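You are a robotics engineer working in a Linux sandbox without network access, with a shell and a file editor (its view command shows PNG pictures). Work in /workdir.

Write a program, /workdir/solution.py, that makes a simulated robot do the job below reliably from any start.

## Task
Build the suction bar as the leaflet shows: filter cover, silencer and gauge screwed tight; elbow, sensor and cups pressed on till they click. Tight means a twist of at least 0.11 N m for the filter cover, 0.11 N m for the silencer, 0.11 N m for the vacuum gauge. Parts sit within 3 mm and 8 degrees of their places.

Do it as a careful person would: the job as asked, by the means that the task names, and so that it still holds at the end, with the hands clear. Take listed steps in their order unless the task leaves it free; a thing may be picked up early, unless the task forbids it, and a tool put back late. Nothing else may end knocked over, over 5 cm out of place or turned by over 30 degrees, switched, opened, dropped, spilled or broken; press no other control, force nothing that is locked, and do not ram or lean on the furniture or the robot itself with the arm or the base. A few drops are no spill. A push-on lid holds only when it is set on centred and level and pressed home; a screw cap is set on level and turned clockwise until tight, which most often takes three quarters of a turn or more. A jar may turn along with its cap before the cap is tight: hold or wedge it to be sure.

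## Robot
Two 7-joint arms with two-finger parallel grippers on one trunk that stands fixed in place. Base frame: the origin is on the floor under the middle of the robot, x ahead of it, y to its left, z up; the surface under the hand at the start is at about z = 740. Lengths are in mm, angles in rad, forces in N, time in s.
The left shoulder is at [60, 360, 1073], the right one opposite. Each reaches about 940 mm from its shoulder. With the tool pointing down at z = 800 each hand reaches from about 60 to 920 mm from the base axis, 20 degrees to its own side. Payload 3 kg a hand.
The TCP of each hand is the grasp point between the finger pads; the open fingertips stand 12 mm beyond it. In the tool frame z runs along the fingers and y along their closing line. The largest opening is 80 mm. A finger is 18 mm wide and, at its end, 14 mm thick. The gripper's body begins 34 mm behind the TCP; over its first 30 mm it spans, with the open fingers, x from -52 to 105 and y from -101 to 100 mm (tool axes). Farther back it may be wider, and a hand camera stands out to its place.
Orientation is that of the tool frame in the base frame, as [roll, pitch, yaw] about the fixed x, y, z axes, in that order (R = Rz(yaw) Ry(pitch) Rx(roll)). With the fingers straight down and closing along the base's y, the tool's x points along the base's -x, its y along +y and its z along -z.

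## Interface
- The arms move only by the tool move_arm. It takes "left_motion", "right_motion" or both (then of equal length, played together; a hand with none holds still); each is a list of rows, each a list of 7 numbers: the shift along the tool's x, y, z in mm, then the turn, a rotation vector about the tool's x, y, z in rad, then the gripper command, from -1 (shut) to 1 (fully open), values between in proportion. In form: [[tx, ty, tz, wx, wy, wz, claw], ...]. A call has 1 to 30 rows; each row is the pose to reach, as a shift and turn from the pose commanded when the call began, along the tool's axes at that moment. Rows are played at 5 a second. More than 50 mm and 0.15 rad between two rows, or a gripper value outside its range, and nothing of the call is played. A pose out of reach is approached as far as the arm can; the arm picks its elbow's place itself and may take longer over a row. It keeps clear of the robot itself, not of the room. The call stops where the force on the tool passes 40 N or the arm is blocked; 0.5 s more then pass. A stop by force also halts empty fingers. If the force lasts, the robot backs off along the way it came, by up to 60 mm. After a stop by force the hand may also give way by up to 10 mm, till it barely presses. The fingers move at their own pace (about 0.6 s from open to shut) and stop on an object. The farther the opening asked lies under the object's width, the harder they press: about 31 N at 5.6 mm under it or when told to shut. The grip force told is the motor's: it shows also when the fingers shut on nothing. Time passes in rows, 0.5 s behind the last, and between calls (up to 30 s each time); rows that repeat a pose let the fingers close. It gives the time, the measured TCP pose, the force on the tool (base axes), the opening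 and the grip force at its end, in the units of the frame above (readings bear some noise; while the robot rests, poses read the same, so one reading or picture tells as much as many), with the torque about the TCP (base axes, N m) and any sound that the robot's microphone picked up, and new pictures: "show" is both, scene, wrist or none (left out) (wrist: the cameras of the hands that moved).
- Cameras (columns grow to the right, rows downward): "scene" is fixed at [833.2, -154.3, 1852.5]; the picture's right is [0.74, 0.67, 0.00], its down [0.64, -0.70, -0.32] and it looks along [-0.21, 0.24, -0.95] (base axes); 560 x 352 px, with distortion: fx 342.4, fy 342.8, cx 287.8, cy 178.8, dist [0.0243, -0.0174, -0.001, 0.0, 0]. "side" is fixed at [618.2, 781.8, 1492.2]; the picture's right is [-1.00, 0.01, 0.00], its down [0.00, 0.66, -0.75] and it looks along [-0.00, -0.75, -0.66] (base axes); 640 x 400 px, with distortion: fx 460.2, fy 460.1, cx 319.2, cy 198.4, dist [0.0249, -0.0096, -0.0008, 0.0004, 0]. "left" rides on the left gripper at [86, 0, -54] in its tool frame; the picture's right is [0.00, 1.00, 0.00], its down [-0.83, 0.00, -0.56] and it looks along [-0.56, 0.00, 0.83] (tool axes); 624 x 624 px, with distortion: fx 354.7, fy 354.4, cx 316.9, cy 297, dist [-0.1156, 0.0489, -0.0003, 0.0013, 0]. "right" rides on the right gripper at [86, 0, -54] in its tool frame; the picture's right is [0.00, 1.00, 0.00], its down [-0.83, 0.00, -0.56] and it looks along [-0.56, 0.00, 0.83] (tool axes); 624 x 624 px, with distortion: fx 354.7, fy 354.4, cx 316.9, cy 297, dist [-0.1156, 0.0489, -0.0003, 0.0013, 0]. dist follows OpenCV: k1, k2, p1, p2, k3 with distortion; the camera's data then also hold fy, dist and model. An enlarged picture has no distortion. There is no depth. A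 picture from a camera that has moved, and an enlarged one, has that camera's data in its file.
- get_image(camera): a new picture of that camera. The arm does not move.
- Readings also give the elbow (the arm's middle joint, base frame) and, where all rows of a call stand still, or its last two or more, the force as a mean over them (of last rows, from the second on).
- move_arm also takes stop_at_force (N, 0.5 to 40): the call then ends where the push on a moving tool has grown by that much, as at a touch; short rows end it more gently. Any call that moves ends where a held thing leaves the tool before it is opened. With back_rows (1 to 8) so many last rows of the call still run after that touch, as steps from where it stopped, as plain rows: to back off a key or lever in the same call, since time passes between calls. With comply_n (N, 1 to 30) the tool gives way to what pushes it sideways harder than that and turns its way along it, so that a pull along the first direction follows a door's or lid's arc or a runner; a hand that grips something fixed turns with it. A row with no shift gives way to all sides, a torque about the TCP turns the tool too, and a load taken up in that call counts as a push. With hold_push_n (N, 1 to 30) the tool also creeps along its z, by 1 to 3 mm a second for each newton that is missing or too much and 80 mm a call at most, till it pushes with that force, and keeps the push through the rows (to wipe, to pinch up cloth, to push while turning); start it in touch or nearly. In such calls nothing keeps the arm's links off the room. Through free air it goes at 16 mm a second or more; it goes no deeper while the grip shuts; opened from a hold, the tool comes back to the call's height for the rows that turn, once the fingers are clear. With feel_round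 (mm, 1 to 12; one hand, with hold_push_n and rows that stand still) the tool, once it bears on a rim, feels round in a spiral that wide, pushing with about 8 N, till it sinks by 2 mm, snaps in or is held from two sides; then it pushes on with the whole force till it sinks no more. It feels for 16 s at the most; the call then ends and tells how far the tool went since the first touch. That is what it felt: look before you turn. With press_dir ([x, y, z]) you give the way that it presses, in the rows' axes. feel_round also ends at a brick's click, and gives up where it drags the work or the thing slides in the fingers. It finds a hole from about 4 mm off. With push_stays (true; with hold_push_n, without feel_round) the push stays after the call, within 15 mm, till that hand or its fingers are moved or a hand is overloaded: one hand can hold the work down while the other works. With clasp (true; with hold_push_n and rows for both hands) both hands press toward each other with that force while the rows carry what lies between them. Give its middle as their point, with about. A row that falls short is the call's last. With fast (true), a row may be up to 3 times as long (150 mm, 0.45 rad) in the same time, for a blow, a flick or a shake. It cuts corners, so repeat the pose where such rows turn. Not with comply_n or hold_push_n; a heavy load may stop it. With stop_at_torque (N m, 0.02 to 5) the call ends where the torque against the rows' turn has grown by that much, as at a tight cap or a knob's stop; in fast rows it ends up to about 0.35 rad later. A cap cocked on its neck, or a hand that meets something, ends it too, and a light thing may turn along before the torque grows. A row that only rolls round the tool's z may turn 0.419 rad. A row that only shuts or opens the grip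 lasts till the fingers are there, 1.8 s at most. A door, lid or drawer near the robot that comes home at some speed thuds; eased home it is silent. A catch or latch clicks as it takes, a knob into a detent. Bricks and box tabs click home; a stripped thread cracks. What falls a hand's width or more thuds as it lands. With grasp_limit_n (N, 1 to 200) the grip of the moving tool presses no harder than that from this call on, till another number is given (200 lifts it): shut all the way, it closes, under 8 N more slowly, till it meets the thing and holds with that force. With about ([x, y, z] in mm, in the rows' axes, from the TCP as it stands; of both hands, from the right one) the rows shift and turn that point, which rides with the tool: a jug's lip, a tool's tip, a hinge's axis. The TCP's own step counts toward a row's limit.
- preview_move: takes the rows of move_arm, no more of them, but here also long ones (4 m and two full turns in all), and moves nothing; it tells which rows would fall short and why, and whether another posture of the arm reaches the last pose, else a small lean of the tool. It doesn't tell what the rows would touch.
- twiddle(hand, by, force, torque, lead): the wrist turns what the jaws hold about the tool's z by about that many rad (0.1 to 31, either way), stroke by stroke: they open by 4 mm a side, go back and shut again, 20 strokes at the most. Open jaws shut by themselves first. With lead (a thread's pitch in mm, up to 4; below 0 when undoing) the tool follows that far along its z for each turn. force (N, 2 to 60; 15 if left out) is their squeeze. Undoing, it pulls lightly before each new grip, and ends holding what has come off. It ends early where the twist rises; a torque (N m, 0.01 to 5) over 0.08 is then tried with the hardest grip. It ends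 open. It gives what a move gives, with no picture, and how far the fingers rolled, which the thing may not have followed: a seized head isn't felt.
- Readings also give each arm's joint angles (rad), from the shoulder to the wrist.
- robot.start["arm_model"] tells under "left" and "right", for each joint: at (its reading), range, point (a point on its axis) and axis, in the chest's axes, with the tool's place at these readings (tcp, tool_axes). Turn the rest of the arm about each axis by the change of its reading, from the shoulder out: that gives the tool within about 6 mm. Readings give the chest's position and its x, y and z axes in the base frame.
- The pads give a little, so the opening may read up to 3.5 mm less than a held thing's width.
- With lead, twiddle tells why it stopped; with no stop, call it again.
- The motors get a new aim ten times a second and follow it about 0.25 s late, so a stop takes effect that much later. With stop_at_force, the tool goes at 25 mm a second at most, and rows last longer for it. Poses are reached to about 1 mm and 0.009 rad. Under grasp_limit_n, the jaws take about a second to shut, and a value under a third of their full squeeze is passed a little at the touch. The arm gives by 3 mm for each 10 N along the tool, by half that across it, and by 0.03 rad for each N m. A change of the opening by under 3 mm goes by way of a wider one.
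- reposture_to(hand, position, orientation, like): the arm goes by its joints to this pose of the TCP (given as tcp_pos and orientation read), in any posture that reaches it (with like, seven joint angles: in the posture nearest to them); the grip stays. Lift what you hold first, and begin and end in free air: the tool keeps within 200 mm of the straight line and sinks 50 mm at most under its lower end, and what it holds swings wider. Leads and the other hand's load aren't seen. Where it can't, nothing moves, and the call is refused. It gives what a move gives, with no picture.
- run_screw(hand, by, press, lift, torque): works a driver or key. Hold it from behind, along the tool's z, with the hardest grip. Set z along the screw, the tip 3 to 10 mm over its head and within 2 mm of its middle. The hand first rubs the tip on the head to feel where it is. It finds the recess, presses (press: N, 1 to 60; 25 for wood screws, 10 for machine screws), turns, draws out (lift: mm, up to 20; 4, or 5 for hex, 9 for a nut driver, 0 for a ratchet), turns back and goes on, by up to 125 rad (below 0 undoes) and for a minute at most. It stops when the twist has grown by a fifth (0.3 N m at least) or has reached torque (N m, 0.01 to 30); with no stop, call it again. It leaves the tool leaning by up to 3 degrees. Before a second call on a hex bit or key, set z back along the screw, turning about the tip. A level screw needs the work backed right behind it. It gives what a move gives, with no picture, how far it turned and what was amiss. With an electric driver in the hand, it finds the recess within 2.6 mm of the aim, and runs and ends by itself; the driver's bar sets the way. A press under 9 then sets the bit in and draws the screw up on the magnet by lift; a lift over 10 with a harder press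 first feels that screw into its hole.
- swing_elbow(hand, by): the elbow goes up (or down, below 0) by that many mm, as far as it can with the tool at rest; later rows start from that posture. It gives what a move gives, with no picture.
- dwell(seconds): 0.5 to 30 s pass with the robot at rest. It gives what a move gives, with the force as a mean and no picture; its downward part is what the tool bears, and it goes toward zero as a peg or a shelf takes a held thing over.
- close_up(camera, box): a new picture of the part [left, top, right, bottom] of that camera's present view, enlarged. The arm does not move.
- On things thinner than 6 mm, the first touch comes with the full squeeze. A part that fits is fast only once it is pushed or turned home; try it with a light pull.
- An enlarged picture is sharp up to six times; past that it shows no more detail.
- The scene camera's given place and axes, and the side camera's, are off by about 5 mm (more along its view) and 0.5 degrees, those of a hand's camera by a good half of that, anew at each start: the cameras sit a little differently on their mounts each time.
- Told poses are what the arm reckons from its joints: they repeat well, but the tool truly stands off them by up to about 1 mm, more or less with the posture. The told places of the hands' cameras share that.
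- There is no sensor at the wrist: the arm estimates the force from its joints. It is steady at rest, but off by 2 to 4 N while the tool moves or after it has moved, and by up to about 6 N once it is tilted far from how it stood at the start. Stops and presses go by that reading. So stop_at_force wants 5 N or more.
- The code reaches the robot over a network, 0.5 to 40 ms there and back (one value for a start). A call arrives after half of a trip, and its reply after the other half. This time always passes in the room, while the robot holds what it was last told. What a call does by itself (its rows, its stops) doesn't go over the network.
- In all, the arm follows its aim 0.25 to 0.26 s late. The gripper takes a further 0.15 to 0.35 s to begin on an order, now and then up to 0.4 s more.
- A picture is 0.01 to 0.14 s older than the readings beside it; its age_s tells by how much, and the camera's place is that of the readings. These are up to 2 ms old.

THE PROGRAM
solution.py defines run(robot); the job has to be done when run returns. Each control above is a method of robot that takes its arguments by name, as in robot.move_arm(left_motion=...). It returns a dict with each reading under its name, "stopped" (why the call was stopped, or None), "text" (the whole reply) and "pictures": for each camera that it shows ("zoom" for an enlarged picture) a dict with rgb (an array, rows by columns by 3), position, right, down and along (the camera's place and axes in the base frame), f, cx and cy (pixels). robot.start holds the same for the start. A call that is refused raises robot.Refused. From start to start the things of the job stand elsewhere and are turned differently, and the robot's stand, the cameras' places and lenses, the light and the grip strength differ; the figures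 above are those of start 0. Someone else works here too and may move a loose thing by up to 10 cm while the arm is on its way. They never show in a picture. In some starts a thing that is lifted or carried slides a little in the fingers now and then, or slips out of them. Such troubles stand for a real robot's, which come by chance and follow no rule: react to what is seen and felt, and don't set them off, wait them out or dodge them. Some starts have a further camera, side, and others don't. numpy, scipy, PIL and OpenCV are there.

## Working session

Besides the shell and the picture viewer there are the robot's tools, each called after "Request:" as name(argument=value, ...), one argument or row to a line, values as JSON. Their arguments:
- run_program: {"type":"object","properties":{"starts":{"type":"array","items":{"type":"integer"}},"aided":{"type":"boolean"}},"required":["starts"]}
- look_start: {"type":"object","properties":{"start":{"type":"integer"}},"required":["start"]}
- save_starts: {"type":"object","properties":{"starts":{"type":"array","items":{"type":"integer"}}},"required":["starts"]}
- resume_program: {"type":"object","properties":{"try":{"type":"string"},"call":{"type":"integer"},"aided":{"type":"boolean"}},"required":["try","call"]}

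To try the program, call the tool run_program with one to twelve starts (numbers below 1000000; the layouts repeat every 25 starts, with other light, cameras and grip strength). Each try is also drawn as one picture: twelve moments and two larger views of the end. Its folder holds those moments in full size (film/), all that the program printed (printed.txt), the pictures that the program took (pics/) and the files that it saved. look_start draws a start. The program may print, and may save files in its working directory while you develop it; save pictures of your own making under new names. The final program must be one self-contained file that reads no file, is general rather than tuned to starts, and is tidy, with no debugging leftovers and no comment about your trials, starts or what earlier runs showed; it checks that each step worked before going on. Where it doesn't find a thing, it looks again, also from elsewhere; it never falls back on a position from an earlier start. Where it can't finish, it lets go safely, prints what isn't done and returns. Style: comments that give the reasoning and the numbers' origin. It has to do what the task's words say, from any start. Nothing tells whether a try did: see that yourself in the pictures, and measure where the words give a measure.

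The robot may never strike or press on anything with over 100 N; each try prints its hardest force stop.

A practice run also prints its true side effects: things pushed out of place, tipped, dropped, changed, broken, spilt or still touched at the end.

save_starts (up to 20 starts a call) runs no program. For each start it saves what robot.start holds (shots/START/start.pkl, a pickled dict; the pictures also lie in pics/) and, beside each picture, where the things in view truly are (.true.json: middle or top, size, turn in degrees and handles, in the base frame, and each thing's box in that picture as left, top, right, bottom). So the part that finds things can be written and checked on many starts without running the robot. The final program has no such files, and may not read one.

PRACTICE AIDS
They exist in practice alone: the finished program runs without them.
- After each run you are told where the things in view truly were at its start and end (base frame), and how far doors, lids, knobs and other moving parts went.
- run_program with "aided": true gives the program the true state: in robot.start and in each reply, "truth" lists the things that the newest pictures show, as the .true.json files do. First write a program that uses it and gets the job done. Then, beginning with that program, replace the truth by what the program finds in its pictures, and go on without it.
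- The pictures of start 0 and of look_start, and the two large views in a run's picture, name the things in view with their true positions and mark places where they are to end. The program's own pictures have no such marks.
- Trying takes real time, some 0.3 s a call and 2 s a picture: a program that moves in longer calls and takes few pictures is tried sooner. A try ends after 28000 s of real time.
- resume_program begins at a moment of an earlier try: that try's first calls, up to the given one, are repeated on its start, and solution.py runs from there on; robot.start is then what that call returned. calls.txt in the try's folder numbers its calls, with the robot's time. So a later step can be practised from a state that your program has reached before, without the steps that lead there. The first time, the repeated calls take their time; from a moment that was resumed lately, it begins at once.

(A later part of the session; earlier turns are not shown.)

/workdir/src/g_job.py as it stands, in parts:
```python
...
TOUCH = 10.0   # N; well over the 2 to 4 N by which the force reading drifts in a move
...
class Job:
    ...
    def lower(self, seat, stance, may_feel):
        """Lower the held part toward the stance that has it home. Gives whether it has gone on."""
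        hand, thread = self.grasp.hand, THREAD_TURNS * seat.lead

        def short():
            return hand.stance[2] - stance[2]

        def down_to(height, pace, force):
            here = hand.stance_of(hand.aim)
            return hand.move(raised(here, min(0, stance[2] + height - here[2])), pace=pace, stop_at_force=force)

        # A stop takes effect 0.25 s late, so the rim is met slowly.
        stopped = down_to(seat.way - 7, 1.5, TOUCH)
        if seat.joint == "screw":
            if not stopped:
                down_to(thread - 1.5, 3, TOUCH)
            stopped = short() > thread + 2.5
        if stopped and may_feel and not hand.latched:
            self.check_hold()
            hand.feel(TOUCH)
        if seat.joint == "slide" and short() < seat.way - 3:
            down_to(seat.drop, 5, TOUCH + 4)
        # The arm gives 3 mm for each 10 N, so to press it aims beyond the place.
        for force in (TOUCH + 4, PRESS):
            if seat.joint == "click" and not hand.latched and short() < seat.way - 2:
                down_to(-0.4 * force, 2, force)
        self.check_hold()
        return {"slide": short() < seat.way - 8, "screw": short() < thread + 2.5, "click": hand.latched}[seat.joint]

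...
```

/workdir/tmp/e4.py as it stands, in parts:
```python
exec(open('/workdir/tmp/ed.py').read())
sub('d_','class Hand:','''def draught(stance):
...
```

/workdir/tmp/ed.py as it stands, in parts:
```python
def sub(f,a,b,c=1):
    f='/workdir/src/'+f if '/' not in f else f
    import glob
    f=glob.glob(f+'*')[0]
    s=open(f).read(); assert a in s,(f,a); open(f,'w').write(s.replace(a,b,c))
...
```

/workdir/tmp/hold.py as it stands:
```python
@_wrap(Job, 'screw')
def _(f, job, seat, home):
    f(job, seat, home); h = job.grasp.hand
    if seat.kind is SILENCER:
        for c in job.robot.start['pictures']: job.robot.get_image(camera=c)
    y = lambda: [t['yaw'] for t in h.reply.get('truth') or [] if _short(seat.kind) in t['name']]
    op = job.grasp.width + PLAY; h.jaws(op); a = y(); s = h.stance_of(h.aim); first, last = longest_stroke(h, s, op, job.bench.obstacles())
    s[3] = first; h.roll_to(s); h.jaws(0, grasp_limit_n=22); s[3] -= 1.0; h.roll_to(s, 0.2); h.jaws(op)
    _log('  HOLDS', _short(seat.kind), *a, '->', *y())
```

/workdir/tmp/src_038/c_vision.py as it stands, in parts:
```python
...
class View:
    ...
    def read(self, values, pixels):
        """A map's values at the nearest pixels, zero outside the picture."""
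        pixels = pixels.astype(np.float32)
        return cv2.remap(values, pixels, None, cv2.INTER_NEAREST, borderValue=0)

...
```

```bash
cd /workdir && cat src/f_bench.py src/d_hand.py
```

```text
# ----------------------------------------------------------------- the bench

FOUND = 0.4       # merit from which a match is taken for a part; stray edges give up to about 0.3
CLEAR = 0.5       # merit that leaves no doubt, even in a coarse picture
BAR_FOUND = 0.55  # the bar shows 0.7 of its edges or more, a pose that is 2 mm off only half


class Bench:
    """What is known of the things on the table, and the ways to find out more."""

    def __init__(self, robot):
        self.hands = [Hand(robot, "right"), Hand(robot, "left")]
        self.overviews = [View(picture) for picture in robot.start["pictures"].values()]
        self.bar = None
        self.trays = []                  # size and pose of each
        self.scenery = np.zeros((0, 3))  # points on the leaflet, the trays and their pegs
        self.failed = []                 # stances in which the part in work could not be gripped
        self.bare = np.zeros((0, 3))     # places with nothing on them: x, y and the room around
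        self.loose = []                  # parts that have yet to be fitted
        self.fitted = {}                 # seat: the part on it
        self.trail = {}                  # kind: the places where one belongs, or was last seen or held

    # -- what is where

    @property
    def table(self):
        return TABLE if self.bar is None else self.bar[2, 3]

    @property
    def parts(self):
        return [*self.loose, *self.fitted.values()]

    @property
    def skyline(self):
        return max([self.table + STEM_TOP] + [part.T[2, 3] + part.kind.height for part in self.parts])

    def home(self, seat):
        return self.bar @ pose((*seat.at, seat.home))

    def things(self, but=None):
        return [(BAR, self.bar)] + [(part.kind.shape, part.T) for part in self.parts if part is not but]

    def obstacles(self, but=None):
        cloud = np.vstack([self.scenery] + [apply(T, shape.cloud) for shape, T in self.things(but)])
        return Obstacles(cloud, self.table + (2 if len(self.trays) == len(TRAYS) else TRAY), self.failed)

    def screens(self, point):
        return close_to(point, self.things())

    def levels(self, point):
        """Heights on which a part may rest at a point, which is known to about 12 mm."""
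        levels, on_table = [TRAY] * (len(self.trays) < len(TRAYS)), True
        for size, T in [(BAR_SIZE, self.bar), *self.trays]:
            beyond = np.max(np.abs(apply(inverse(T), point)[:2]) - np.divide(size[:2], 2))
            levels += [size[2]] * int(beyond < 12)
            on_table &= beyond > -12
        return self.table + np.unique(levels + [0] * int(on_table))

    def missing(self, kind):
        return sum(seat.kind is kind for seat in SEATS) - sum(part.kind is kind for part in self.parts)

    def lose(self, part):
        """Take a loose part off the list, so that it is looked for anew."""
        self.loose.remove(part)
        self.trail[part.kind] = [part.middle]

    def in_place(self, part):
        """Whether a part sits on its seat within the 3 mm and 8 degrees of the task."""
        if part is None:
            return False
        off = inverse(self.home(part.seat)) @ part.T
        turn = wrap(bearing(off[:3, 0]), part.kind.period) if part.kind.period else 0
        # Sideways the seat itself guides a part, so there the camera's own error of 1 mm is allowed for.
        return abs(off[2, 3]) < 3 and norm(off[:2, 3]) < 3 + 1 and max(slant(off), abs(turn)) < np.radians(8)

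    def berths(self, part):
        """The part as it could rest on some free spots: least upset first, then where both hands have most room."""
        kind, berths = part.kind, []
        places = self.bare[:, :2]
        room = np.minimum(self.bare[:, 2], KDTree(self.obstacles(part).cloud[:, :2]).query(places)[0] - 6)
        costs = norm(places - (self.bar[0, 3] - 180, 0)) / 100 + (40 - room).clip(0) / 20
        costs[room < kind.extent + 8] = np.inf
        for _ in range(6):
            if costs.min(initial=np.inf) < np.inf:
                spot = places[costs.argmin()]
                for rest in rests(kind, fallen=True, count=8):
                    goal = Part(kind, pose((*spot, self.table)) @ rest)
                    # A part is stood up most easily if its top points to the robot.
                    berths.append(((goal.upset, costs.min() + 2 * rest[0, 2]), goal))
                costs[norm(places - spot) < 70] = np.inf
        return [goal for _, goal in sorted(berths, key=FIRST)]

    # -- moving about

    def go(self, hand, stance, **how):
        """Bring a hand to a stance, and the other one out of its way."""
        for other in self.hands:
            if other is not hand:
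                self.park(other)
        hand.travel(stance, self.skyline, **how)

    def by_the_front(self, start, end):
        """Corners of a way that runs in front of the bar, as what falls behind the stems is out of reach."""
        (x, y, _), (_, goal, _) = apply(inverse(self.bar), [start[:3], end[:3]])
        front, side = -BAR_SIZE[0] / 2 - 30, BAR_SIZE[1] / 2 + 30
        corners = [np.clip(y, -side, side)] * int(x > front) + [np.clip(y, goal - 40, goal + 40)]
        return apply(self.bar, grid([front], corners, [0]))[:, :2] if abs(y - goal) > 80 else ()

    def park(self, hand):
        """Out to its own side, well over the bench."""
        stance = np.array([*hand.shoulder[:2] + (500, 120 * hand.outward), TABLE + 240, 0, 0])
        if norm(stance[:3] - hand.stance[:3]) > 30:
            stance[3] = hand.roll(hand.stance) - hand.roll(stance)
            hand.travel(stance, self.skyline + 25)

    def gaze(self, hand, point, distance, turn=0.0, lean=0.0):
        """Hold the camera at about distance from a point, which it sees past the fingers."""
        stance = np.array([*point, bearing(point - hand.shoulder) - hand.outward * turn, lean])
        sight = np.array([-0.35, 0, 0.94])  # in the tool's axes, the middle of the picture's free part
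        stance[:3] -= tool_axes(stance) @ (hand.camera[:3, 3] + distance * sight - PINCH * UP)
        stance[2] = max(stance[2], self.skyline + 25)
        stance, obstacles = hand.within_reach(stance, EASY_STRETCH - 8), Obstacles(self.scenery, self.table)
        while obstacles.clearance(stance[None], FULL_OPENING)[0] < 40:
            stance[0] -= 10
        hand.opening = FULL_OPENING
        self.go(hand, stance)

    def viewpoints(self, hand, point):
        """Up to three stances from which the camera sees a point, from sides as different as can be."""
        stances = grid([0], [0], [0], around(16), (-0.15, 0, 0.25, 0.5))
        axes = tool_axes(stances)
        sights, cameras = axes @ (-0.64, 0, 0.77), axes @ (hand.camera[:3, 3] - PINCH * UP)  # just past the fingertips
        eyes = point + sights * np.minimum((self.skyline + 30 + cameras[:, 2] - point[2]) / sights[:, 2], -190)[:, None]
        stances = hand.unwound(np.c_[eyes - cameras, stances[:, 3:]])
        able = ((hand.stretch(stances) < EASY_STRETCH + 5) & (np.abs(hand.roll(stances)) < ROLL_RANGE)
                & (Obstacles(self.scenery, self.table).clearance(stances, FULL_OPENING) > 30))
        probes = point + 6 * np.r_[np.eye(3), -np.eye(3)[:2]]
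        hidden = [np.any([np.zeros(5)] + [shape.hides(apply(inverse(T), probes), apply(inverse(T), eye), 0)
                                          for shape, T in self.screens(point)], axis=0).mean() for eye in eyes]
        worth = {three: sum(norm(sights[i] - sights[j]) ** 0.5 - hidden[i] for i, j in zip(three, np.roll(three, 1)))
                 for three in itertools.combinations(np.flatnonzero(able), min(3, able.sum()))}
        return sorted(stances[list(max(worth, key=worth.get))], key=hand.roll)

    def nearest_hand(self, point):
        return min(self.hands, key=lambda hand: norm(hand.shoulder - point))

    # -- looking

    def survey(self, height):
        """Find the bar, set both cameras right by it, and find the leaflet, parts, trays and bare places."""
        shots, guesses = [], [spot_bar(view) for view in self.overviews]

        def shoot(hand):
            shots.append((hand, hand.look()))
            guesses.append(spot_bar(shots[-1][1]))
            guesses.sort(key=FIRST)

        for hand in self.hands:
            for aside in (310, 80):
                self.go(hand, (640, aside * hand.outward, TABLE + height, 0, 0))
                shoot(hand)
            hand.white = shots[-1][1].white
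            if guesses[0][0] > 150:
                raise Trouble("the bar is nowhere to be seen")
            # Seen with the hand turned three ways, an error of its camera's mount shows itself.
            for turn, lean in ((1.6, 0.0), (3.1, 0.4)):
                self.gaze(hand, guesses[0][1][:3, 3] + (-30, 40 * hand.outward, BAR_SIZE[2]), height, turn, lean)
                shoot(hand)
        views = [view for _, view in shots]
        outer, inner, others = views[0::4], views[1::4], views[2::4] + views[3::4]
        fits = [find_bar(view, T) for view, (_, T) in zip(inner + inner, guesses) if T is not None]
        near, _ = max(fits, key=SECOND)
        sightings = [(hand, view, *find_bar(view, near)) for hand, view in shots]
        sightings = [sighting[:3] for sighting in sightings if sighting[3] > BAR_FOUND]
        if len({hand for hand, _, _ in sightings}) < 2:
            raise Trouble("the bar does not look as it should")
        self.bar, mounts = calibrate(sightings)
        for hand, view in shots:
            hand.mount = mounts[hand]
            view.T = view.told @ hand.mount
        T, quality = find_leaflet(inner, self.bar)
        if quality > FOUND:
            self.scenery = apply(T @ LEAFLET_LEAN, grid([0], span(210, 10), np.arange(3, 305, 10)))
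        # Springs are too fine to be told in these pictures; they and what is doubtful wait for a closer look.
        for view in inner + outer + others:
            ahead = view.eye + 280 * view.T[:3, 2]
            self.take_stock(view, [kind for kind in KINDS if kind is not SPRING], ahead, 280, least=CLEAR)
        for size, slots in TRAYS:
            T = find_tray(inner + outer, size, slots, self.loose, self.table)
            if T is not None:
                self.note_tray(size, slots, T)
        self.bare = bare_places(inner + outer, [part.T[:2, 3] for part in self.loose], self.table)

    def note_tray(self, size, slots, T):
        self.trays.append((size, T))
        pegs = [kind.stand.cloud + (*at, TRAY) for kind, at in slots if kind.stand]
        top = block(size[0] / 2, size[1] / 2, 0, TRAY).cloud
        self.scenery = np.vstack([self.scenery, apply(T, np.vstack([top, *pegs]))])
        for kind, at in slots:
            self.trail.setdefault(kind, []).append(apply(T, (*at, TRAY)))

    def known(self, point):
        """Whether a point lies within a part that is accounted for."""
        return any(norm(point - part.middle) < part.kind.extent for part in self.parts)

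    def take_stock(self, view, kinds, centre, radius, least=FOUND):
        """Note those missing parts that a view shows upright on the trays."""
        for kind in filter(self.missing, kinds):
            for merit, T in spot_parts(view, kind, rests(kind, False), centre, radius,
                                       lambda _: [self.table + TRAY], [(BAR, self.bar)]):
                touching = [norm(kind.middle(T) - part.middle) < kind.radius + part.kind.radius - 4
                            for part in self.parts]
                if merit > least and self.missing(kind) and not any(touching):
                    self.loose.append(Part(kind, T))

    def identify(self, part):
        """Look from several sides at what may be a missing part, and note it if it is one."""
        kind, hand, views = part.kind, self.nearest_hand(part.middle), []
        for stance in self.viewpoints(hand, part.middle):
            hand.opening = FULL_OPENING
            self.go(hand, stance)
            views.append(hand.look_closely(part.middle, kind.extent + 25))
        if views:
            merit, T = recognise(views, kind, part.T, self.levels, self.screens(part.middle))
            if merit > FOUND and not self.known(kind.middle(T)):
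                self.loose.append(Part(kind, T))

    def sweep(self, tiles, turn, lean):
        """Enlarged pictures of the tiles, one by one: (tile, view)."""
        while len(tiles):
            hand = self.nearest_hand(tiles[0])
            self.gaze(hand, tiles[0], 250, turn, lean)
            seen = (norm(tiles - tiles[0]) < 140) & hand.outlook().shows(tiles)
            for tile in tiles[seen]:
                yield tile, hand.look_closely(tile, 105)
            tiles = tiles[1:][~seen[1:]]

    def suspects(self, kind, pictures):
        """What may be a part in the pictures of a sweep: clear matches at once, the best doubtful ones at its end."""
        doubtful = []
        for tile, view in pictures:
            for merit, T in spot_parts(view, kind, rests(kind, True), tile, 75, self.levels, self.things()):
                part = Part(kind, T)
                if merit > FOUND / 3 and not self.known(part.middle):
                    if merit > CLEAR:
                        yield part
                    else:
                        doubtful.append((merit, part))
        for _ in range(3):
            if doubtful:
                _, best = max(doubtful, key=FIRST)
                doubtful = [(merit, part) for merit, part in doubtful if norm(part.middle - best.middle) > 15]
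                yield best

    def search(self, kind, fallen):
        """Look for the missing parts of a kind: along their trail, then all over."""
        tiles = grid(span(260, 130), span(520, 130), [20]) + self.bar[:3, 3]
        tiles = tiles[[norm((tile - self.nearest_hand(tile).shoulder)[:2]) < 960 for tile in tiles]]
        away = KDTree(np.array(self.trail.get(kind) or [self.bar[:3, 3]])[:, :2]).query(tiles[:, :2])[0]
        tiles, away = tiles[away.argsort()], np.sort(away)
        near, far, tried = tiles[away < 190], tiles[away >= 190], []
        # From the front; from straight above, which shows what lies behind the bar; from the side.
        front, above, aside = (0, 0), (2.8, 0.4), (1.4, 0.2)
        for tile, view in () if fallen else self.sweep(near, *front):
            self.take_stock(view, [kind], tile, 75)
            if not self.missing(kind):
                return
        for todo, angles in (near, front), (near, above), (far, front), (near, aside), (far, above):
            for part in self.suspects(kind, self.sweep(todo, *angles)):
                if sum(norm(part.middle - place) < 12 for place in tried) < 2:
                    tried.append(part.middle)
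                    self.identify(part)
                if not self.missing(kind):
                    return

    def relocate(self, hand, part):
        """Measure a loose part again from close by, as someone may have moved it."""
        kind = part.kind
        view, others = hand.look_closely(part.middle, kind.radius + 32), self.things()
        if share_shown(view, kind, part.T, others) < 0.45:
            return
        found = [] if part.upset else spot_parts(view, kind, rests(kind, False), part.middle, 0, self.levels, others)
        # Just where it was, its edges are proof enough, however the light falls on it.
        [T] = best_matches([view], kind.shape, [part.T], grid(span(6, 0.7), span(6, 0.7), [0]), others, 0.5)
        merit, T = max([*found, examine(view, kind, T, others, credit=0.75)], key=FIRST)
        if merit < 0.85 * FOUND:
            raise Trouble("it is no longer where it was")
        part.T = T

    def measure_held(self, grasp):
        """See how a part sits in the fingers, where it may have slid or swung."""
        hand, kind = grasp.hand, grasp.part.kind
        view = hand.look_closely(kind.middle(grasp.carried), kind.extent + 17)
        merit, T = find_held(view, kind, grasp.carried, hand.T @ pose(PINCH * UP))
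        if merit > FOUND:
            grasp.held = inverse(hand.T) @ T

    def local_bar(self, grasp):
        """The bar as the camera sees it from here, so that the arm's errors are the same for part and seat."""
        others = self.things()[1:] + [(grasp.part.kind.shape, grasp.carried)]
        view, frame = grasp.hand.look(), pose(grasp.hand.stance[:3])
        [T] = best_matches([view], BAR, [self.bar], grid(*[span(4, 0.6)] * 3), others, 0.4)
        T, quality = fit([view], BAR, T, (1, 1, 1, 0.005, 0.005, 0.005), others, 1.5, frame, self.bar)
        return T if quality > BAR_FOUND else self.bar

    def inspect(self, hand, seat):
        """The part that a hand's camera sees on a seat, all the way down or not; None if there is none."""
        kind, home = seat.kind, self.home(seat)
        view = hand.look_closely(kind.middle(home), kind.radius + 32)
        merit, T = find_seated(view, kind, home, seat.way, self.screens(home[:3, 3]))
        # A bright wire gives a merit of 0.55 or more, all else 0.7; an empty seat gives up to 0.42.
        return Part(kind, T, seat) if merit > (0.45 if kind is SPRING else 0.55) else None
# ----------------------------------------------------------------- the hands
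# A stance is (x, y, z, heading, lean): the pinch point between the pads, the tool's turn about
# the vertical, and its turn about the closing line. At heading 0 the camera is on the robot's
# side of the fingers; a positive lean raises the camera. The stems lie beyond the reach of an
# upright tool, so there the tool leans outward while the part hangs upright between the pads.

PINCH = 4.0           # the pinch point lies this far beyond the TCP, 8 mm short of the fingertips
FULL_OPENING = 80.0
PLAY = 7.0            # the jaws open by this much more than a part's width to let go of it
EASY_STRETCH = 698.0  # shoulder to wrist; by the arm model the straight arm measures 719 mm
FULL_STRETCH = 715.0
ROLL_MIDDLE, ROLL_RANGE = 0.79, 2.65  # the last joint's range, less 0.2 rad at either end


def tool_axes(stances):
    """Axes of the tool, as columns, for one stance or for many."""
    stances = np.asarray(stances, float)
    return Rotation.from_euler("ZY", stances[..., 3:]).as_matrix() * (-1, 1, -1)


def tool_pose(stance):
    axes = tool_axes(stance)
    return pose(stance[:3] - PINCH * axes[:, 2], axes)


def raised(stance, by):
    return np.asarray(stance, float) + (0, 0, by, 0, 0)


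def gripper_shape(opening):
    """Fingers and body as boxes in the tool's frame; the first two are the fingertips."""
    shape = Shape()
    for half_x, half_y, z0, z1, out in ((9, 7.3, -7, 12, 7.3), (10, 6, -15, -5, 14.5), (11, 7.5, -35, -15, 18.5)):
        for sign in (-1, 1):
            shape += block(half_x, half_y, z0, z1, (0, sign * (opening / 2 + out)))
    return shape + block(19, 101, -100, -33.5)


WRIST = (block(13, 17, -80, -42, (-39, 0))     # box opposite the camera
         + block(19, 15, -85, -48, (91, 0))    # camera
         + block(30, 6, -95, -68, (50, 0))     # its stalk
         + block(60, 60, -150, -100)           # flange
         + block(140, 65, -265, -150))         # last links


def draught(stance):
    """How far the hand's lowest corner is below the pinch."""
    corners = np.array((gripper_shape(0) + WRIST).boxes) - PINCH * UP
    return (corners * -tool_axes(stance)[2]).max(1).sum(1).max()


class Hand:
    """One arm with its gripper and camera."""

    def __init__(self, robot, name):
        self.robot, self.name, self.reply = robot, name, robot.start
        chest = pose(robot.start["chest position"], np.transpose(robot.start["chest axes"]))
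        self.shoulder = apply(chest, robot.start["arm_model"][name]["point"][0])
        self.outward = 1 if name == "left" else -1
        self.mount = np.eye(4)  # from the camera as told to the camera as it really sits
        self.white = None       # the colour that the table has in its pictures
        self.opening = FULL_OPENING
        self.aim = self.T       # the pose that it was last told to take
        self.latched = False    # whether the part that it worked on last has clicked home and stayed so
        self.wide = View(robot.get_image(camera=name)["pictures"][name])
        self.camera = inverse(self.T) @ self.wide.told

    @property
    def T(self):
        turn = Rotation.from_euler("xyz", self.reply[f"{self.name}_orientation"])
        return pose(self.reply[f"{self.name}_tcp_pos"], turn.as_matrix())

    @property
    def width(self):
        return self.reply[f"{self.name}_gripper_width"]

    @property
    def heard(self):
        return str(self.reply.get("heard") or "")

    @property
    def fell_short(self):
        return "out of reach" in self.reply["text"]

    @property
    def stance(self):
        return self.stance_of(self.T)

    def stance_of(self, T):
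        heading = bearing(T[:3, 1]) - np.pi / 2
        return self.unwound(np.r_[apply(T, PINCH * UP), heading, np.arctan2(T[2, 0], -T[2, 2])])

    def roll(self, stances):
        """How far the last joint is from the middle of its range."""
        return stances[..., 3] - bearing(stances[..., :3] - self.shoulder) + self.outward * ROLL_MIDDLE

    def unwound(self, stances):
        """The same stances with the headings counted as the last joint can reach them."""
        stances = np.array(stances, float)
        roll = self.roll(stances)
        stances[..., 3] += wrap(roll) - roll
        return stances

    def stretch(self, stances):
        """Shoulder to wrist, which by the arm model is 207 mm behind the TCP and 88 mm aside."""
        axis = tool_axes(stances)[..., 2]
        arm = stances[..., :3] - (207 + PINCH) * axis - self.shoulder
        lengthwise = (arm * axis).sum(-1)
        return np.hypot(lengthwise, norm(arm - lengthwise[..., None] * axis) - 88)

    def within_reach(self, stance, limit=EASY_STRETCH):
        """The stance, drawn in toward the shoulder as far as it has to be."""
        stance = np.array(stance, float)
        inward = self.shoulder[:2] - stance[:2]
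        for _ in range(200):
            if self.stretch(stance) <= limit:
                break
            stance[:2] += 2 * inward / norm(inward)
        return stance

    def send(self, moves, **options):
        """Play rows of shift and turn from the commanded pose. Gives why the arm stopped early, or None."""
        claw = np.clip(2 * self.opening / FULL_OPENING - 1, -1, 1)
        rows = [[float(value) for value in (*move, claw)] for move in moves]
        self.reply = self.robot.move_arm(**{f"{self.name}_motion": rows}, **options)
        # A catch snaps as it takes and pops as it comes undone; the part looks the same either way.
        self.latched = (self.latched or "snap" in self.heard or "click" in self.heard) and "pop" not in self.heard
        # The commanded pose isn't told, so it is kept count of. A call that ends early leaves it
        # where the tool is, unless it says that it is on the rows' line.
        stopped, end = self.reply["stopped"], moves[-1]
        if stopped or self.fell_short:
            got = inverse(self.aim) @ self.T
            got, weights = np.r_[got[:3, 3], rotvec(got)], np.array([1, 1, 1, 50, 50, 50])
            way = np.linspace([0 * got, *moves[:-1]], moves, 30).reshape(-1, 6)
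            misses = norm(np.c_[(way - got)[:, :3], wrap(way - got)[:, 3:]] * weights)
            end = way[misses.argmin()] if "row's line" in str(stopped) and misses.min() < 3 else got
        self.aim = self.aim @ pose(end[:3], end[3:])
        return stopped

    def move(self, *stances, pace=45.0, **options):
        """Go through the stances in straight lines, pace mm to a row."""
        rows, start = [], self.stance_of(self.aim)
        for number, end in enumerate(stances):
            way = end - start
            # A row may turn 0.15 rad; a repeated row keeps the arm from cutting a corner.
            count = int(max(norm(way[:3]) / pace, norm(way[3:]) / 0.135)) + 1
            rows += rows[-1:] * (number > 0)
            rows += [self.within_reach(start + way * (i + 1) / count, FULL_STRETCH + 2) for i in range(count)]
            start = end
        for first in range(0, len(rows), 26):
            moves = [inverse(self.aim) @ tool_pose(row) for row in rows[first:first + 26]]
            moves = [np.r_[move[:3, 3], rotvec(move)] for move in moves]
            # A tool that has come to stand askew needs some more rows to get back on the line.
            count = int(max(norm(moves[0][:3]) / 49, norm(moves[0][3:]) / 0.149)) + 1
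            if self.send([moves[0] * i / count for i in range(1, count)] + moves, **options) or self.fell_short:
                break
        return self.reply["stopped"]

    def feel(self, push):
        """Bear down on a rim with the held part and feel round for the way in."""
        self.send([np.zeros(6)] * 2, hold_push_n=push, feel_round=3, press_dir=(-self.aim[2, :3]).tolist())
        self.aim = self.T

    def roll_to(self, stance, pace=0.4, **options):
        """Go to an upright stance by rolling about the tool's axis alone, which allows longer rows."""
        turn = self.stance_of(self.aim)[3] - stance[3]
        end = np.r_[(inverse(self.aim) @ tool_pose(stance))[:3, 3], 0, 0, turn]
        count = min(30, int(abs(turn) / pace) + 1)
        return self.send([end * (i + 1) / count for i in range(count)], **options)

    def travel(self, stance, skyline, hanging=12, via=()):
        """Go to a stance over a skyline, with hanging mm below the pinch, and by way of any corners."""
        stance = self.unwound(stance)
        for leeway in (2.5, 2.5, 6):
            here = self.stance
            height = skyline + 12 + max(hanging, draught(here), draught(stance))
            done = np.cumsum(norm(np.diff([here[:2], *via, stance[:2]], axis=0)))
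            corners = [np.r_[corner, height, (here + (stance - here) * so_far / done[-1])[3:]]
                       for corner, so_far in zip(via, done)]
            up, down = ([raised(end, height - end[2])] * int(end[2] < height - 1) for end in (here, stance))
            beside = done[-1] < 6 and norm((stance - here)[3:]) < 0.1
            if self.move(*([] if beside else up + corners + down), stance):
                raise Trouble(f"the {self.name} hand was stopped on its way ({self.reply['stopped']})")
            self.lift_elbow()
            # In free air the measured pose scatters round the commanded one, which evens out errors of count.
            miss, via = inverse(self.aim) @ self.T, ()
            self.aim = self.aim @ pose(miss[:3, 3] / 3, rotvec(miss) / 3)
            if norm((self.stance - stance) * (1, 1, 1, 50, 50)) < leeway:
                return
        raise Trouble(f"the {self.name} hand does not reach its place")

    def lift_elbow(self):
        """From move to move the elbow drifts out to the side, till joints run into their limits."""
        if self.fell_short or abs(self.reply[f"{self.name}_joint angles"][2]) > 0.5:
            self.reply = self.robot.swing_elbow(hand=self.name, by=400)  # as high as it goes

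    def jaws(self, opening, **options):
        """Open or shut the fingers with the arm at rest."""
        self.opening = opening
        self.send([np.zeros(6)], **options)

    def outlook(self):
        """The camera as it stands now, for working out what a picture would show."""
        self.wide.T = self.T @ self.camera @ self.mount
        self.wide.screens = [(gripper_shape(self.width), self.T)]
        return self.wide

    def view(self, picture, white=None):
        # The told places of camera and tool err differently, by up to 1 mm; what counts is the tool's.
        picture = {**picture, "position": apply(self.T, self.camera[:3, 3])}
        return View(picture, self.mount, self.outlook().screens, white)

    def look(self):
        return self.view(self.robot.get_image(camera=self.name)["pictures"][self.name])

    def look_closely(self, point, margin):
        """An enlarged picture of a point and margin mm around it."""
        wide = self.outlook()
        side = wide.size.min()
        half = np.clip(margin * wide.scale(point), side / 12, side / 2)  # sharp up to six times
        middle = np.clip(wide.project(point), half, wide.size - half)
        box = [int(value) for value in (*(middle - half), *(middle + half))]
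        return self.view(self.robot.close_up(camera=self.name, box=box)["pictures"]["zoom"], self.white)
```

```bash
cd /workdir && python - <<'EOF'
exec(open('tmp/ed.py').read())
sub('g_', """        # A stop takes effect 0.25 s late, so the rim is met slowly.
        stopped = down_to(seat.way - 7, 1.5, TOUCH)
""", """        # A stop takes effect 0.25 s late, so the rim is met slowly. A leaning arm may give way there without a stop.
        stopped = down_to(seat.way - 7, 1.5, TOUCH) or short() > seat.way - 3
""")
EOF
sed -i 's/h.roll_to(s, 0.2)/h.roll_to(s, pace=0.2)/' tmp/hold.py; grep -n "roll_to" tmp/dev.py; ./mk.sh tmp/dev.py tmp/hold.py; grep -n "Seat(" src/b_models.py; sed -n '/^class Seat/,/^TRAYS/p' src/b_models.py
```

```text
136:@_wrap(Hand, 'roll_to')
2185 lines
204:    *(Seat(SPRING, at, STEM_TOP, 34, drop=12) for at in STEMS),
205:    *(Seat(BUSH, at, STEM_TOP, 64, drop=2) for at in STEMS),
206:    Seat(FILTER, FILTER_PORT, 54, 40, drop=1), Seat(CARTRIDGE, EJECTOR_PORT, 48, 30, drop=1),
207:    Seat(COVER, FILTER_PORT, 66, 30.5, "screw", 1.5), Seat(SILENCER, EJECTOR_PORT, 66, 39, "screw", 1.5),
208:    Seat(GAUGE, GAUGE_PORT, 44, 33, "screw", 1.0),
209:    Seat(SENSOR, SENSOR_PORT, 37, 30, "click", drop=-4), Seat(ELBOW, AIR_PORT, 41, 30, "click", drop=-4),
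210:    *(Seat(CUP, at, STEM_TOP, 82.5, "click", drop=-4) for at in reversed(STEMS)),
class Seat:
    """Where a part belongs on the bar; heights are those of the part's foot."""
    kind: Kind
    at: tuple
    entry: float       # where it begins to pass over, or into, what is there
    home: float        # where it ends
    joint: str = "slide"
    lead: float = 0.0  # pitch of its thread
    drop: float = 0.0  # how far it is left to slide down by itself, which gives the hand room;
                       # below 0, how far the hand presses on beyond its place

    @property
    def way(self):
        return self.entry - self.home


THREAD_TURNS = 3  # each of the three threads is this many turns long

# The leaflet's steps 2 to 8, in its order.
SEATS = [
    *(Seat(SPRING, at, STEM_TOP, 34, drop=12) for at in STEMS),
    *(Seat(BUSH, at, STEM_TOP, 64, drop=2) for at in STEMS),
    Seat(FILTER, FILTER_PORT, 54, 40, drop=1), Seat(CARTRIDGE, EJECTOR_PORT, 48, 30, drop=1),
    Seat(COVER, FILTER_PORT, 66, 30.5, "screw", 1.5), Seat(SILENCER, EJECTOR_PORT, 66, 39, "screw", 1.5),
    Seat(GAUGE, GAUGE_PORT, 44, 33, "screw", 1.0),
    Seat(SENSOR, SENSOR_PORT, 37, 30, "click", drop=-4), Seat(ELBOW, AIR_PORT, 41, 30, "click", drop=-4),
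    *(Seat(CUP, at, STEM_TOP, 82.5, "click", drop=-4) for at in reversed(STEMS)),
]
KINDS = list(dict.fromkeys(seat.kind for seat in SEATS))
```

Request:
run_program(
  starts=[211,226,227,228,229,230,231,232],
  aided=true,
)

```text
start 211: the program ran to its end; ended at 775 s after 504 calls; force stops 0; side effects: none; picture: runs/044_start211/film.png
truly, at the start (base frame, mm): coil spring middle [736.0, 424.0, 763.0], turned -116.0 degrees; brass bush middle [713.0, 377.0, 757.0], turned -116.0 degrees; coil spring middle [777.0, 403.0, 763.0], turned -116.0 degrees; brass bush middle [754.0, 357.0, 757.0], turned -116.0 degrees; coil spring middle [818.0, 383.0, 763.0], turned -116.0 degrees; brass bush middle [795.0, 336.0, 757.0], turned -116.0 degrees; coil spring middle [859.0, 363.0, 763.0], turned -116.0 degrees; brass bush middle [836.0, 316.0, 757.0], turned -116.0 degrees; white filter middle [665.0, 154.0, 761.0], turned -104.0 degrees; ejector cartridge middle [637.0, 37.0, 766.0], turned -104.0 degrees; suction cup middle [668.0, -234.0, 765.0], turned -95.0 degrees; suction cup middle [757.0, -242.0, 765.0], turned -95.0 degrees; suction cup middle [661.0, -312.0, 765.0], turned -95.0 degrees; suction cup middle [750.0, -320.0, 765.0], turned -95.0 degrees; air elbow middle [681.0, 218.0, 763.0], turned -104.0 degrees; filter cover middle [651.0, 96.0, 769.0], turned -104.0 degrees
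truly, at the end (base frame, mm): coil spring middle [835.0, 186.0, 789.0], turned -136.0 degrees; brass bush middle [834.0, 186.0, 813.0], turned -118.0 degrees; coil spring middle [834.0, 95.0, 789.0], turned -137.0 degrees; brass bush middle [834.0, 96.0, 813.0], turned -127.0 degrees; suction cup middle [834.0, 5.0, 840.0], turned -85.0 degrees; suction cup middle [834.0, 186.0, 840.0], turned -54.0 degrees; suction cup middle [834.0, -86.0, 840.0], turned -75.0 degrees; suction cup middle [834.0, 95.0, 840.0], turned -95.0 degrees; air elbow middle [788.0, 206.0, 785.0], turned -91.0 degrees; filter cover middle [788.0, 132.0, 792.0], turned 99.0 degrees; silencer middle [788.0, 50.0, 798.0], turned 31.0 degrees; vacuum gauge middle [788.0, -32.0, 789.0], turned 147.0 degrees; vacuum sensor middle [788.0, -100.0, 786.0], turned -90.0 degrees; cup board middle [709.0, -277.0, 748.0], turned -95.0 degrees; spring board middle [786.0, 370.0, 748.0], turned -116.0 degrees
The suction bar is built.

start 226: the program ran to its end; ended at 775 s after 502 calls; force stops 0; side effects: none; picture: runs/044_start226/film.png
truly, at the start (base frame, mm): coil spring middle [748.0, 339.0, 763.0], turned -76.0 degrees; brass bush middle [761.0, 289.0, 757.0], turned -76.0 degrees; coil spring middle [793.0, 350.0, 763.0], turned -76.0 degrees; brass bush middle [806.0, 300.0, 757.0], turned -76.0 degrees; coil spring middle [837.0, 362.0, 763.0], turned -76.0 degrees; brass bush middle [850.0, 311.0, 757.0], turned -76.0 degrees; coil spring middle [882.0, 373.0, 763.0], turned -76.0 degrees; brass bush middle [895.0, 323.0, 757.0], turned -76.0 degrees; white filter middle [652.0, 218.0, 761.0], turned -97.0 degrees; ejector cartridge middle [638.0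, 99.0, 766.0], turned -97.0 degrees; suction cup middle [754.0, -227.0, 765.0], turned -77.0 degrees; suction cup middle [842.0, -207.0, 765.0], turned -77.0 degrees; suction cup middle [771.0, -303.0, 765.0], turned -77.0 degrees; suction cup middle [859.0, -283.0, 765.0], turned -77.0 degrees; air elbow middle [660.0, 283.0, 763.0], turned -97.0 degrees; filter cover middle [645.0, 158.0, 769.0], turned -97.0 degrees
truly, at the end (base frame, mm): coil spring middle [834.0, 185.0, 789.0], turned -85.0 degrees; brass bush middle [834.0, 186.0, 813.0], turned -86.0 degrees; coil spring middle [834.0, 94.0, 789.0], turned -95.0 degrees; brass bush middle [834.0, 95.0, 813.0], turned -96.0 degrees; coil spring middle [834.0, 4.0, 789.0], turned -105.0 degrees; brass bush middle [834.0, 4.0, 813.0], turned -95.0 degrees; coil spring middle [834.0, -86.0, 789.0], turned -115.0 degrees; brass bush middle [834.0, -86.0, 813.0], turned -121.0 degrees; suction cup middle [834.0, -86.0, 840.0], turned -57.0 degrees; suction cup middle [834.0, 185.0, 840.0], turned -57.0 degrees; suction cup middle [834.0, 4.0, 840.0], turned -57.0 degrees; suction cup middle [834.0, 95.0, 840.0], turned -7.0 degrees; air elbow middle [788.0, 206.0, 785.0], turned -90.0 degrees; filter cover middle [788.0, 132.0, 792.0], turned 97.0 degrees; silencer middle [788.0, 50.0, 798.0], turned 30.0 degrees; vacuum gauge middle [788.0, -32.0, 789.0], turned 144.0 degrees
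The suction bar is built.

start 227: the program ran to its end; ended at 1813 s after 1147 calls; force stops 0; side effects: bar cup on the floor; picture: runs/044_start227/film.png
truly, at the start (base frame, mm): coil spring middle [663.0, 395.0, 763.0], turned -102.0 degrees; brass bush middle [652.0, 344.0, 757.0], turned -102.0 degrees; coil spring middle [708.0, 386.0, 763.0], turned -102.0 degrees; brass bush middle [697.0, 335.0, 757.0], turned -102.0 degrees; coil spring middle [753.0, 376.0, 763.0], turned -102.0 degrees; brass bush middle [743.0, 325.0, 757.0], turned -102.0 degrees; coil spring middle [798.0, 367.0, 763.0], turned -102.0 degrees; brass bush middle [788.0, 316.0, 757.0], turned -102.0 degrees; white filter middle [681.0, 173.0, 761.0], turned -84.0 degrees; ejector cartridge middle [694.0, 53.0, 766.0], turned -84.0 degrees; suction cup middle [674.0, -244.0, 765.0], turned -87.0 degrees; suction cup middle [764.0, -239.0, 765.0], turned -87.0 degrees; suction cup middle [678.0, -322.0, 765.0], turned -87.0 degrees; suction cup middle [768.0, -317.0, 765.0], turned -87.0 degrees; air elbow middle [674.0, 238.0, 763.0], turned -84.0 degrees; filter cover middle [687.0, 113.0, 769.0], turned -84.0 degrees
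truly, at the end (base frame, mm): coil spring middle [834.0, 185.0, 789.0], turned -122.0 degrees; brass bush middle [834.0, 185.0, 813.0], turned -122.0 degrees; coil spring middle [835.0, 96.0, 789.0], turned -122.0 degrees; brass bush middle [834.0, 95.0, 813.0], turned -122.0 degrees; coil spring middle [834.0, 4.0, 789.0], turned -122.0 degrees; brass bush middle [834.0, 5.0, 813.0], turned -100.0 degrees; coil spring middle [834.0, -86.0, 789.0], turned -131.0 degrees; brass bush middle [834.0, -86.0, 813.0], turned -135.0 degrees; suction cup middle [834.0, -86.0, 840.0], turned -76.0 degrees; suction cup middle [834.0, 95.0, 840.0], turned -97.0 degrees; suction cup middle [834.0, 4.0, 840.0], turned -72.0 degrees; air elbow middle [788.0, 206.0, 785.0], turned -90.0 degrees; filter cover middle [788.0, 132.0, 792.0], turned 30.0 degrees; silencer middle [788.0, 50.0, 798.0], turned 81.0 degrees; vacuum gauge middle [788.0, -32.0, 789.0], turned -123.0 degrees; vacuum sensor middle [788.0, -100.0, 786.0], turned -90.0 degrees
Trouble with the cup: the left hand was stopped on its way (stopped in row 8 (left hand): the held thing left the tool; the commanded pose is now the measured one).
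Trouble with the cup: it is nowhere to be seen.
Trouble with the cup: it is nowhere to be seen.
Trouble with the cup: it is nowhere to be seen.
Trouble with the cup: it is nowhere to be seen.
Stopped: the cup could not be fitted.
Not fitted: cup.

start 228: the program ran to its end; ended at 861 s after 538 calls; force stops 0; side effects: none; picture: runs/044_start228/film.png
truly, at the start (base frame, mm): coil spring middle [691.0, 348.0, 763.0], turned -64.0 degrees; brass bush middle [714.0, 301.0, 757.0], turned -64.0 degrees; coil spring middle [732.0, 368.0, 763.0], turned -64.0 degrees; brass bush middle [755.0, 321.0, 757.0], turned -64.0 degrees; coil spring middle [773.0, 389.0, 763.0], turned -64.0 degrees; brass bush middle [796.0, 342.0, 757.0], turned -64.0 degrees; coil spring middle [814.0, 409.0, 763.0], turned -64.0 degrees; brass bush middle [838.0, 363.0, 757.0], turned -64.0 degrees; white filter middle [634.0, 115.0, 761.0], turned -85.0 degrees; ejector cartridge middle [645.0, -5.0, 766.0], turned -85.0 degrees; suction cup middle [814.0, -215.0, 765.0], turned -111.0 degrees; suction cup middle [898.0, -248.0, 765.0], turned -111.0 degrees; suction cup middle [785.0, -288.0, 765.0], turned -111.0 degrees; suction cup middle [869.0, -320.0, 765.0], turned -111.0 degrees; air elbow middle [629.0, 181.0, 763.0], turned -85.0 degrees; filter cover middle [640.0, 55.0, 769.0], turned -85.0 degrees
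truly, at the end (base frame, mm): coil spring middle [834.0, 185.0, 789.0], turned -83.0 degrees; brass bush middle [834.0, 185.0, 813.0], turned -74.0 degrees; coil spring middle [833.0, 95.0, 789.0], turned -62.0 degrees; brass bush middle [834.0, 95.0, 813.0], turned -84.0 degrees; coil spring middle [834.0, 4.0, 789.0], turned -84.0 degrees; brass bush middle [834.0, -86.0, 813.0], turned -79.0 degrees; coil spring middle [834.0, -86.0, 789.0], turned -92.0 degrees; brass bush middle [834.0, 4.0, 813.0], turned -83.0 degrees; suction cup middle [834.0, 4.0, 840.0], turned -101.0 degrees; suction cup middle [834.0, 185.0, 840.0], turned -72.0 degrees; suction cup middle [834.0, -86.0, 840.0], turned -101.0 degrees; suction cup middle [834.0, 95.0, 840.0], turned -91.0 degrees; air elbow middle [788.0, 206.0, 785.0], turned -90.0 degrees; filter cover middle [788.0, 132.0, 792.0], turned -42.0 degrees; silencer middle [788.0, 50.0, 798.0], turned 40.0 degrees; vacuum gauge middle [788.0, -32.0, 789.0], turned -121.0 degrees
Trouble with the bush: the left hand was stopped on its way (stopped in row 16 (left hand): the held thing left the tool; the commanded pose is now the measured one).
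The suction bar is built.

start 229: the program ran to its end; ended at 862 s after 536 calls; force stops 0; side effects: none; picture: runs/044_start229/film.png
truly, at the start (base frame, mm): coil spring middle [733.0, 352.0, 763.0], turned -82.0 degrees; brass bush middle [740.0, 301.0, 757.0], turned -82.0 degrees; coil spring middle [779.0, 358.0, 763.0], turned -82.0 degrees; brass bush middle [786.0, 307.0, 757.0], turned -82.0 degrees; coil spring middle [824.0, 364.0, 763.0], turned -82.0 degrees; brass bush middle [831.0, 313.0, 757.0], turned -82.0 degrees; coil spring middle [870.0, 370.0, 763.0], turned -82.0 degrees; brass bush middle [877.0, 319.0, 757.0], turned -82.0 degrees; white filter middle [635.0, 195.0, 761.0], turned -86.0 degrees; ejector cartridge middle [643.0, 75.0, 766.0], turned -86.0 degrees; suction cup middle [677.0, -195.0, 765.0], turned -106.0 degrees; suction cup middle [764.0, -219.0, 765.0], turned -106.0 degrees; suction cup middle [656.0, -270.0, 765.0], turned -106.0 degrees; suction cup middle [743.0, -294.0, 765.0], turned -106.0 degrees; air elbow middle [630.0, 261.0, 763.0], turned -86.0 degrees; filter cover middle [639.0, 135.0, 769.0], turned -86.0 degrees
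truly, at the end (base frame, mm): coil spring middle [834.0, 185.0, 789.0], turned -83.0 degrees; brass bush middle [834.0, 186.0, 813.0], turned -63.0 degrees; coil spring middle [834.0, 95.0, 789.0], turned -101.0 degrees; brass bush middle [834.0, 95.0, 813.0], turned -92.0 degrees; coil spring middle [834.0, 5.0, 789.0], turned -102.0 degrees; brass bush middle [834.0, 5.0, 813.0], turned -102.0 degrees; coil spring middle [834.0, -85.0, 789.0], turned -112.0 degrees; brass bush middle [834.0, -85.0, 813.0], turned -152.0 degrees; suction cup middle [834.0, 5.0, 840.0], turned -86.0 degrees; suction cup middle [834.0, 186.0, 840.0], turned -73.0 degrees; suction cup middle [834.0, -86.0, 840.0], turned -96.0 degrees; suction cup middle [834.0, 95.0, 840.0], turned -31.0 degrees; air elbow middle [788.0, 206.0, 785.0], turned -91.0 degrees; filter cover middle [788.0, 132.0, 792.0], turned 107.0 degrees; silencer middle [788.0, 50.0, 798.0], turned 39.0 degrees; vacuum gauge middle [788.0, -32.0, 789.0], turned -125.0 degrees
Trouble with the cup: the right hand was stopped on its way (stopped in row 9 (right hand): the held thing left the tool; the commanded pose is now the measured one).
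The suction bar is built.

start 230: the program ran to its end; ended at 824 s after 522 calls; force stops 0; side effects: none; picture: runs/044_start230/film.png
truly, at the start (base frame, mm): coil spring middle [667.0, 433.0, 763.0], turned -122.0 degrees; brass bush middle [639.0, 389.0, 757.0], turned -122.0 degrees; coil spring middle [706.0, 408.0, 763.0], turned -122.0 degrees; brass bush middle [678.0, 364.0, 757.0], turned -122.0 degrees; coil spring middle [745.0, 384.0, 763.0], turned -122.0 degrees; brass bush middle [717.0, 340.0, 757.0], turned -122.0 degrees; coil spring middle [784.0, 359.0, 763.0], turned -122.0 degrees; brass bush middle [756.0, 315.0, 757.0], turned -122.0 degrees; white filter middle [686.0, 165.0, 761.0], turned -109.0 degrees; ejector cartridge middle [646.0, 52.0, 766.0], turned -109.0 degrees; suction cup middle [829.0, -242.0, 765.0], turned -90.0 degrees; suction cup middle [919.0, -243.0, 765.0], turned -90.0 degrees; suction cup middle [828.0, -320.0, 765.0], turned -90.0 degrees; suction cup middle [918.0, -321.0, 765.0], turned -90.0 degrees; air elbow middle [708.0, 227.0, 763.0], turned -109.0 degrees; filter cover middle [666.0, 108.0, 769.0], turned -109.0 degrees
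truly, at the end (base frame, mm): coil spring middle [835.0, 186.0, 789.0], turned -143.0 degrees; brass bush middle [834.0, 186.0, 813.0], turned -118.0 degrees; coil spring middle [834.0, 95.0, 789.0], turned -142.0 degrees; brass bush middle [834.0, 96.0, 813.0], turned -142.0 degrees; suction cup middle [834.0, 5.0, 840.0], turned -71.0 degrees; suction cup middle [834.0, 95.0, 840.0], turned -91.0 degrees; suction cup middle [834.0, -86.0, 840.0], turned -70.0 degrees; suction cup middle [834.0, 186.0, 840.0], turned -48.0 degrees; air elbow middle [788.0, 206.0, 785.0], turned -91.0 degrees; filter cover middle [788.0, 132.0, 792.0], turned 94.0 degrees; silencer middle [788.0, 50.0, 798.0], turned 35.0 degrees; vacuum gauge middle [788.0, -32.0, 789.0], turned 152.0 degrees; vacuum sensor middle [788.0, -100.0, 786.0], turned -90.0 degrees; spring board middle [712.0, 374.0, 748.0], turned -122.0 degrees; cup board middle [874.0, -281.0, 748.0], turned -90.0 degrees
Trouble with the cup: the hand does not get down to it.
The suction bar is built.

start 231: the program ran to its end; ended at 792 s after 500 calls; force stops 0; side effects: none; picture: runs/044_start231/film.png
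truly, at the start (base frame, mm): coil spring middle [701.0, 435.0, 763.0], turned -120.0 degrees; brass bush middle [676.0, 390.0, 757.0], turned -120.0 degrees; coil spring middle [741.0, 412.0, 763.0], turned -120.0 degrees; brass bush middle [715.0, 367.0, 757.0], turned -120.0 degrees; coil spring middle [781.0, 389.0, 763.0], turned -120.0 degrees; brass bush middle [755.0, 344.0, 757.0], turned -120.0 degrees; coil spring middle [821.0, 367.0, 763.0], turned -120.0 degrees; brass bush middle [795.0, 321.0, 757.0], turned -120.0 degrees; white filter middle [642.0, 110.0, 761.0], turned -92.0 degrees; ejector cartridge middle [639.0, -10.0, 766.0], turned -92.0 degrees; suction cup middle [750.0, -213.0, 765.0], turned -103.0 degrees; suction cup middle [838.0, -234.0, 765.0], turned -103.0 degrees; suction cup middle [732.0, -289.0, 765.0], turned -103.0 degrees; suction cup middle [820.0, -310.0, 765.0], turned -103.0 degrees; air elbow middle [644.0, 176.0, 763.0], turned -92.0 degrees; filter cover middle [640.0, 50.0, 769.0], turned -92.0 degrees
truly, at the end (base frame, mm): coil spring middle [834.0, 186.0, 789.0], turned -140.0 degrees; brass bush middle [834.0, 186.0, 813.0], turned -140.0 degrees; coil spring middle [834.0, 96.0, 789.0], turned -139.0 degrees; brass bush middle [834.0, 96.0, 813.0], turned -140.0 degrees; coil spring middle [834.0, 5.0, 789.0], turned -160.0 degrees; brass bush middle [834.0, 5.0, 813.0], turned -140.0 degrees; suction cup middle [834.0, 5.0, 840.0], turned -93.0 degrees; suction cup middle [834.0, 186.0, 840.0], turned -65.0 degrees; suction cup middle [834.0, -86.0, 840.0], turned -73.0 degrees; suction cup middle [834.0, 95.0, 840.0], turned -93.0 degrees; air elbow middle [788.0, 206.0, 785.0], turned -90.0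 degrees; filter cover middle [788.0, 132.0, 792.0], turned 131.0 degrees; silencer middle [788.0, 50.0, 798.0], turned 33.0 degrees; vacuum gauge middle [788.0, -32.0, 789.0], turned -128.0 degrees; vacuum sensor middle [788.0, -100.0, 786.0], turned -90.0 degrees; spring board middle [748.0, 378.0, 748.0], turned -120.0 degrees
The suction bar is built.

start 232: the program ran to its end; ended at 785 s after 500 calls; force stops 0; side effects: none; picture: runs/044_start232/film.png
truly, at the start (base frame, mm): coil spring middle [738.0, 325.0, 763.0], turned -70.0 degrees; brass bush middle [756.0, 276.0, 757.0], turned -70.0 degrees; coil spring middle [781.0, 341.0, 763.0], turned -70.0 degrees; brass bush middle [799.0, 292.0, 757.0], turned -70.0 degrees; coil spring middle [825.0, 356.0, 763.0], turned -70.0 degrees; brass bush middle [842.0, 307.0, 757.0], turned -70.0 degrees; coil spring middle [868.0, 372.0, 763.0], turned -70.0 degrees; brass bush middle [886.0, 323.0, 757.0], turned -70.0 degrees; white filter middle [663.0, 105.0, 761.0], turned -89.0 degrees; ejector cartridge middle [666.0, -15.0, 766.0], turned -89.0 degrees; suction cup middle [836.0, -223.0, 765.0], turned -86.0 degrees; suction cup middle [925.0, -217.0, 765.0], turned -86.0 degrees; suction cup middle [841.0, -300.0, 765.0], turned -86.0 degrees; suction cup middle [931.0, -294.0, 765.0], turned -86.0 degrees; air elbow middle [662.0, 171.0, 763.0], turned -89.0 degrees; filter cover middle [665.0, 45.0, 769.0], turned -89.0 degrees
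truly, at the end (base frame, mm): coil spring middle [834.0, 185.0, 789.0], turned -88.0 degrees; brass bush middle [834.0, 186.0, 813.0], turned -70.0 degrees; coil spring middle [834.0, 95.0, 789.0], turned -90.0 degrees; brass bush middle [834.0, 95.0, 813.0], turned -64.0 degrees; coil spring middle [834.0, 4.0, 789.0], turned -89.0 degrees; brass bush middle [834.0, 5.0, 813.0], turned -80.0 degrees; coil spring middle [833.0, -85.0, 789.0], turned -101.0 degrees; suction cup middle [834.0, -86.0, 840.0], turned -76.0 degrees; suction cup middle [834.0, 186.0, 840.0], turned -33.0 degrees; suction cup middle [834.0, 5.0, 840.0], turned -67.0 degrees; suction cup middle [834.0, 95.0, 840.0], turned -56.0 degrees; air elbow middle [788.0, 206.0, 785.0], turned -91.0 degrees; filter cover middle [788.0, 132.0, 792.0], turned 35.0 degrees; silencer middle [788.0, 50.0, 798.0], turned 30.0 degrees; vacuum gauge middle [788.0, -32.0, 789.0], turned -125.0 degrees; vacuum sensor middle [788.0, -100.0, 786.0], turned -90.0 degrees
The suction bar is built.
```

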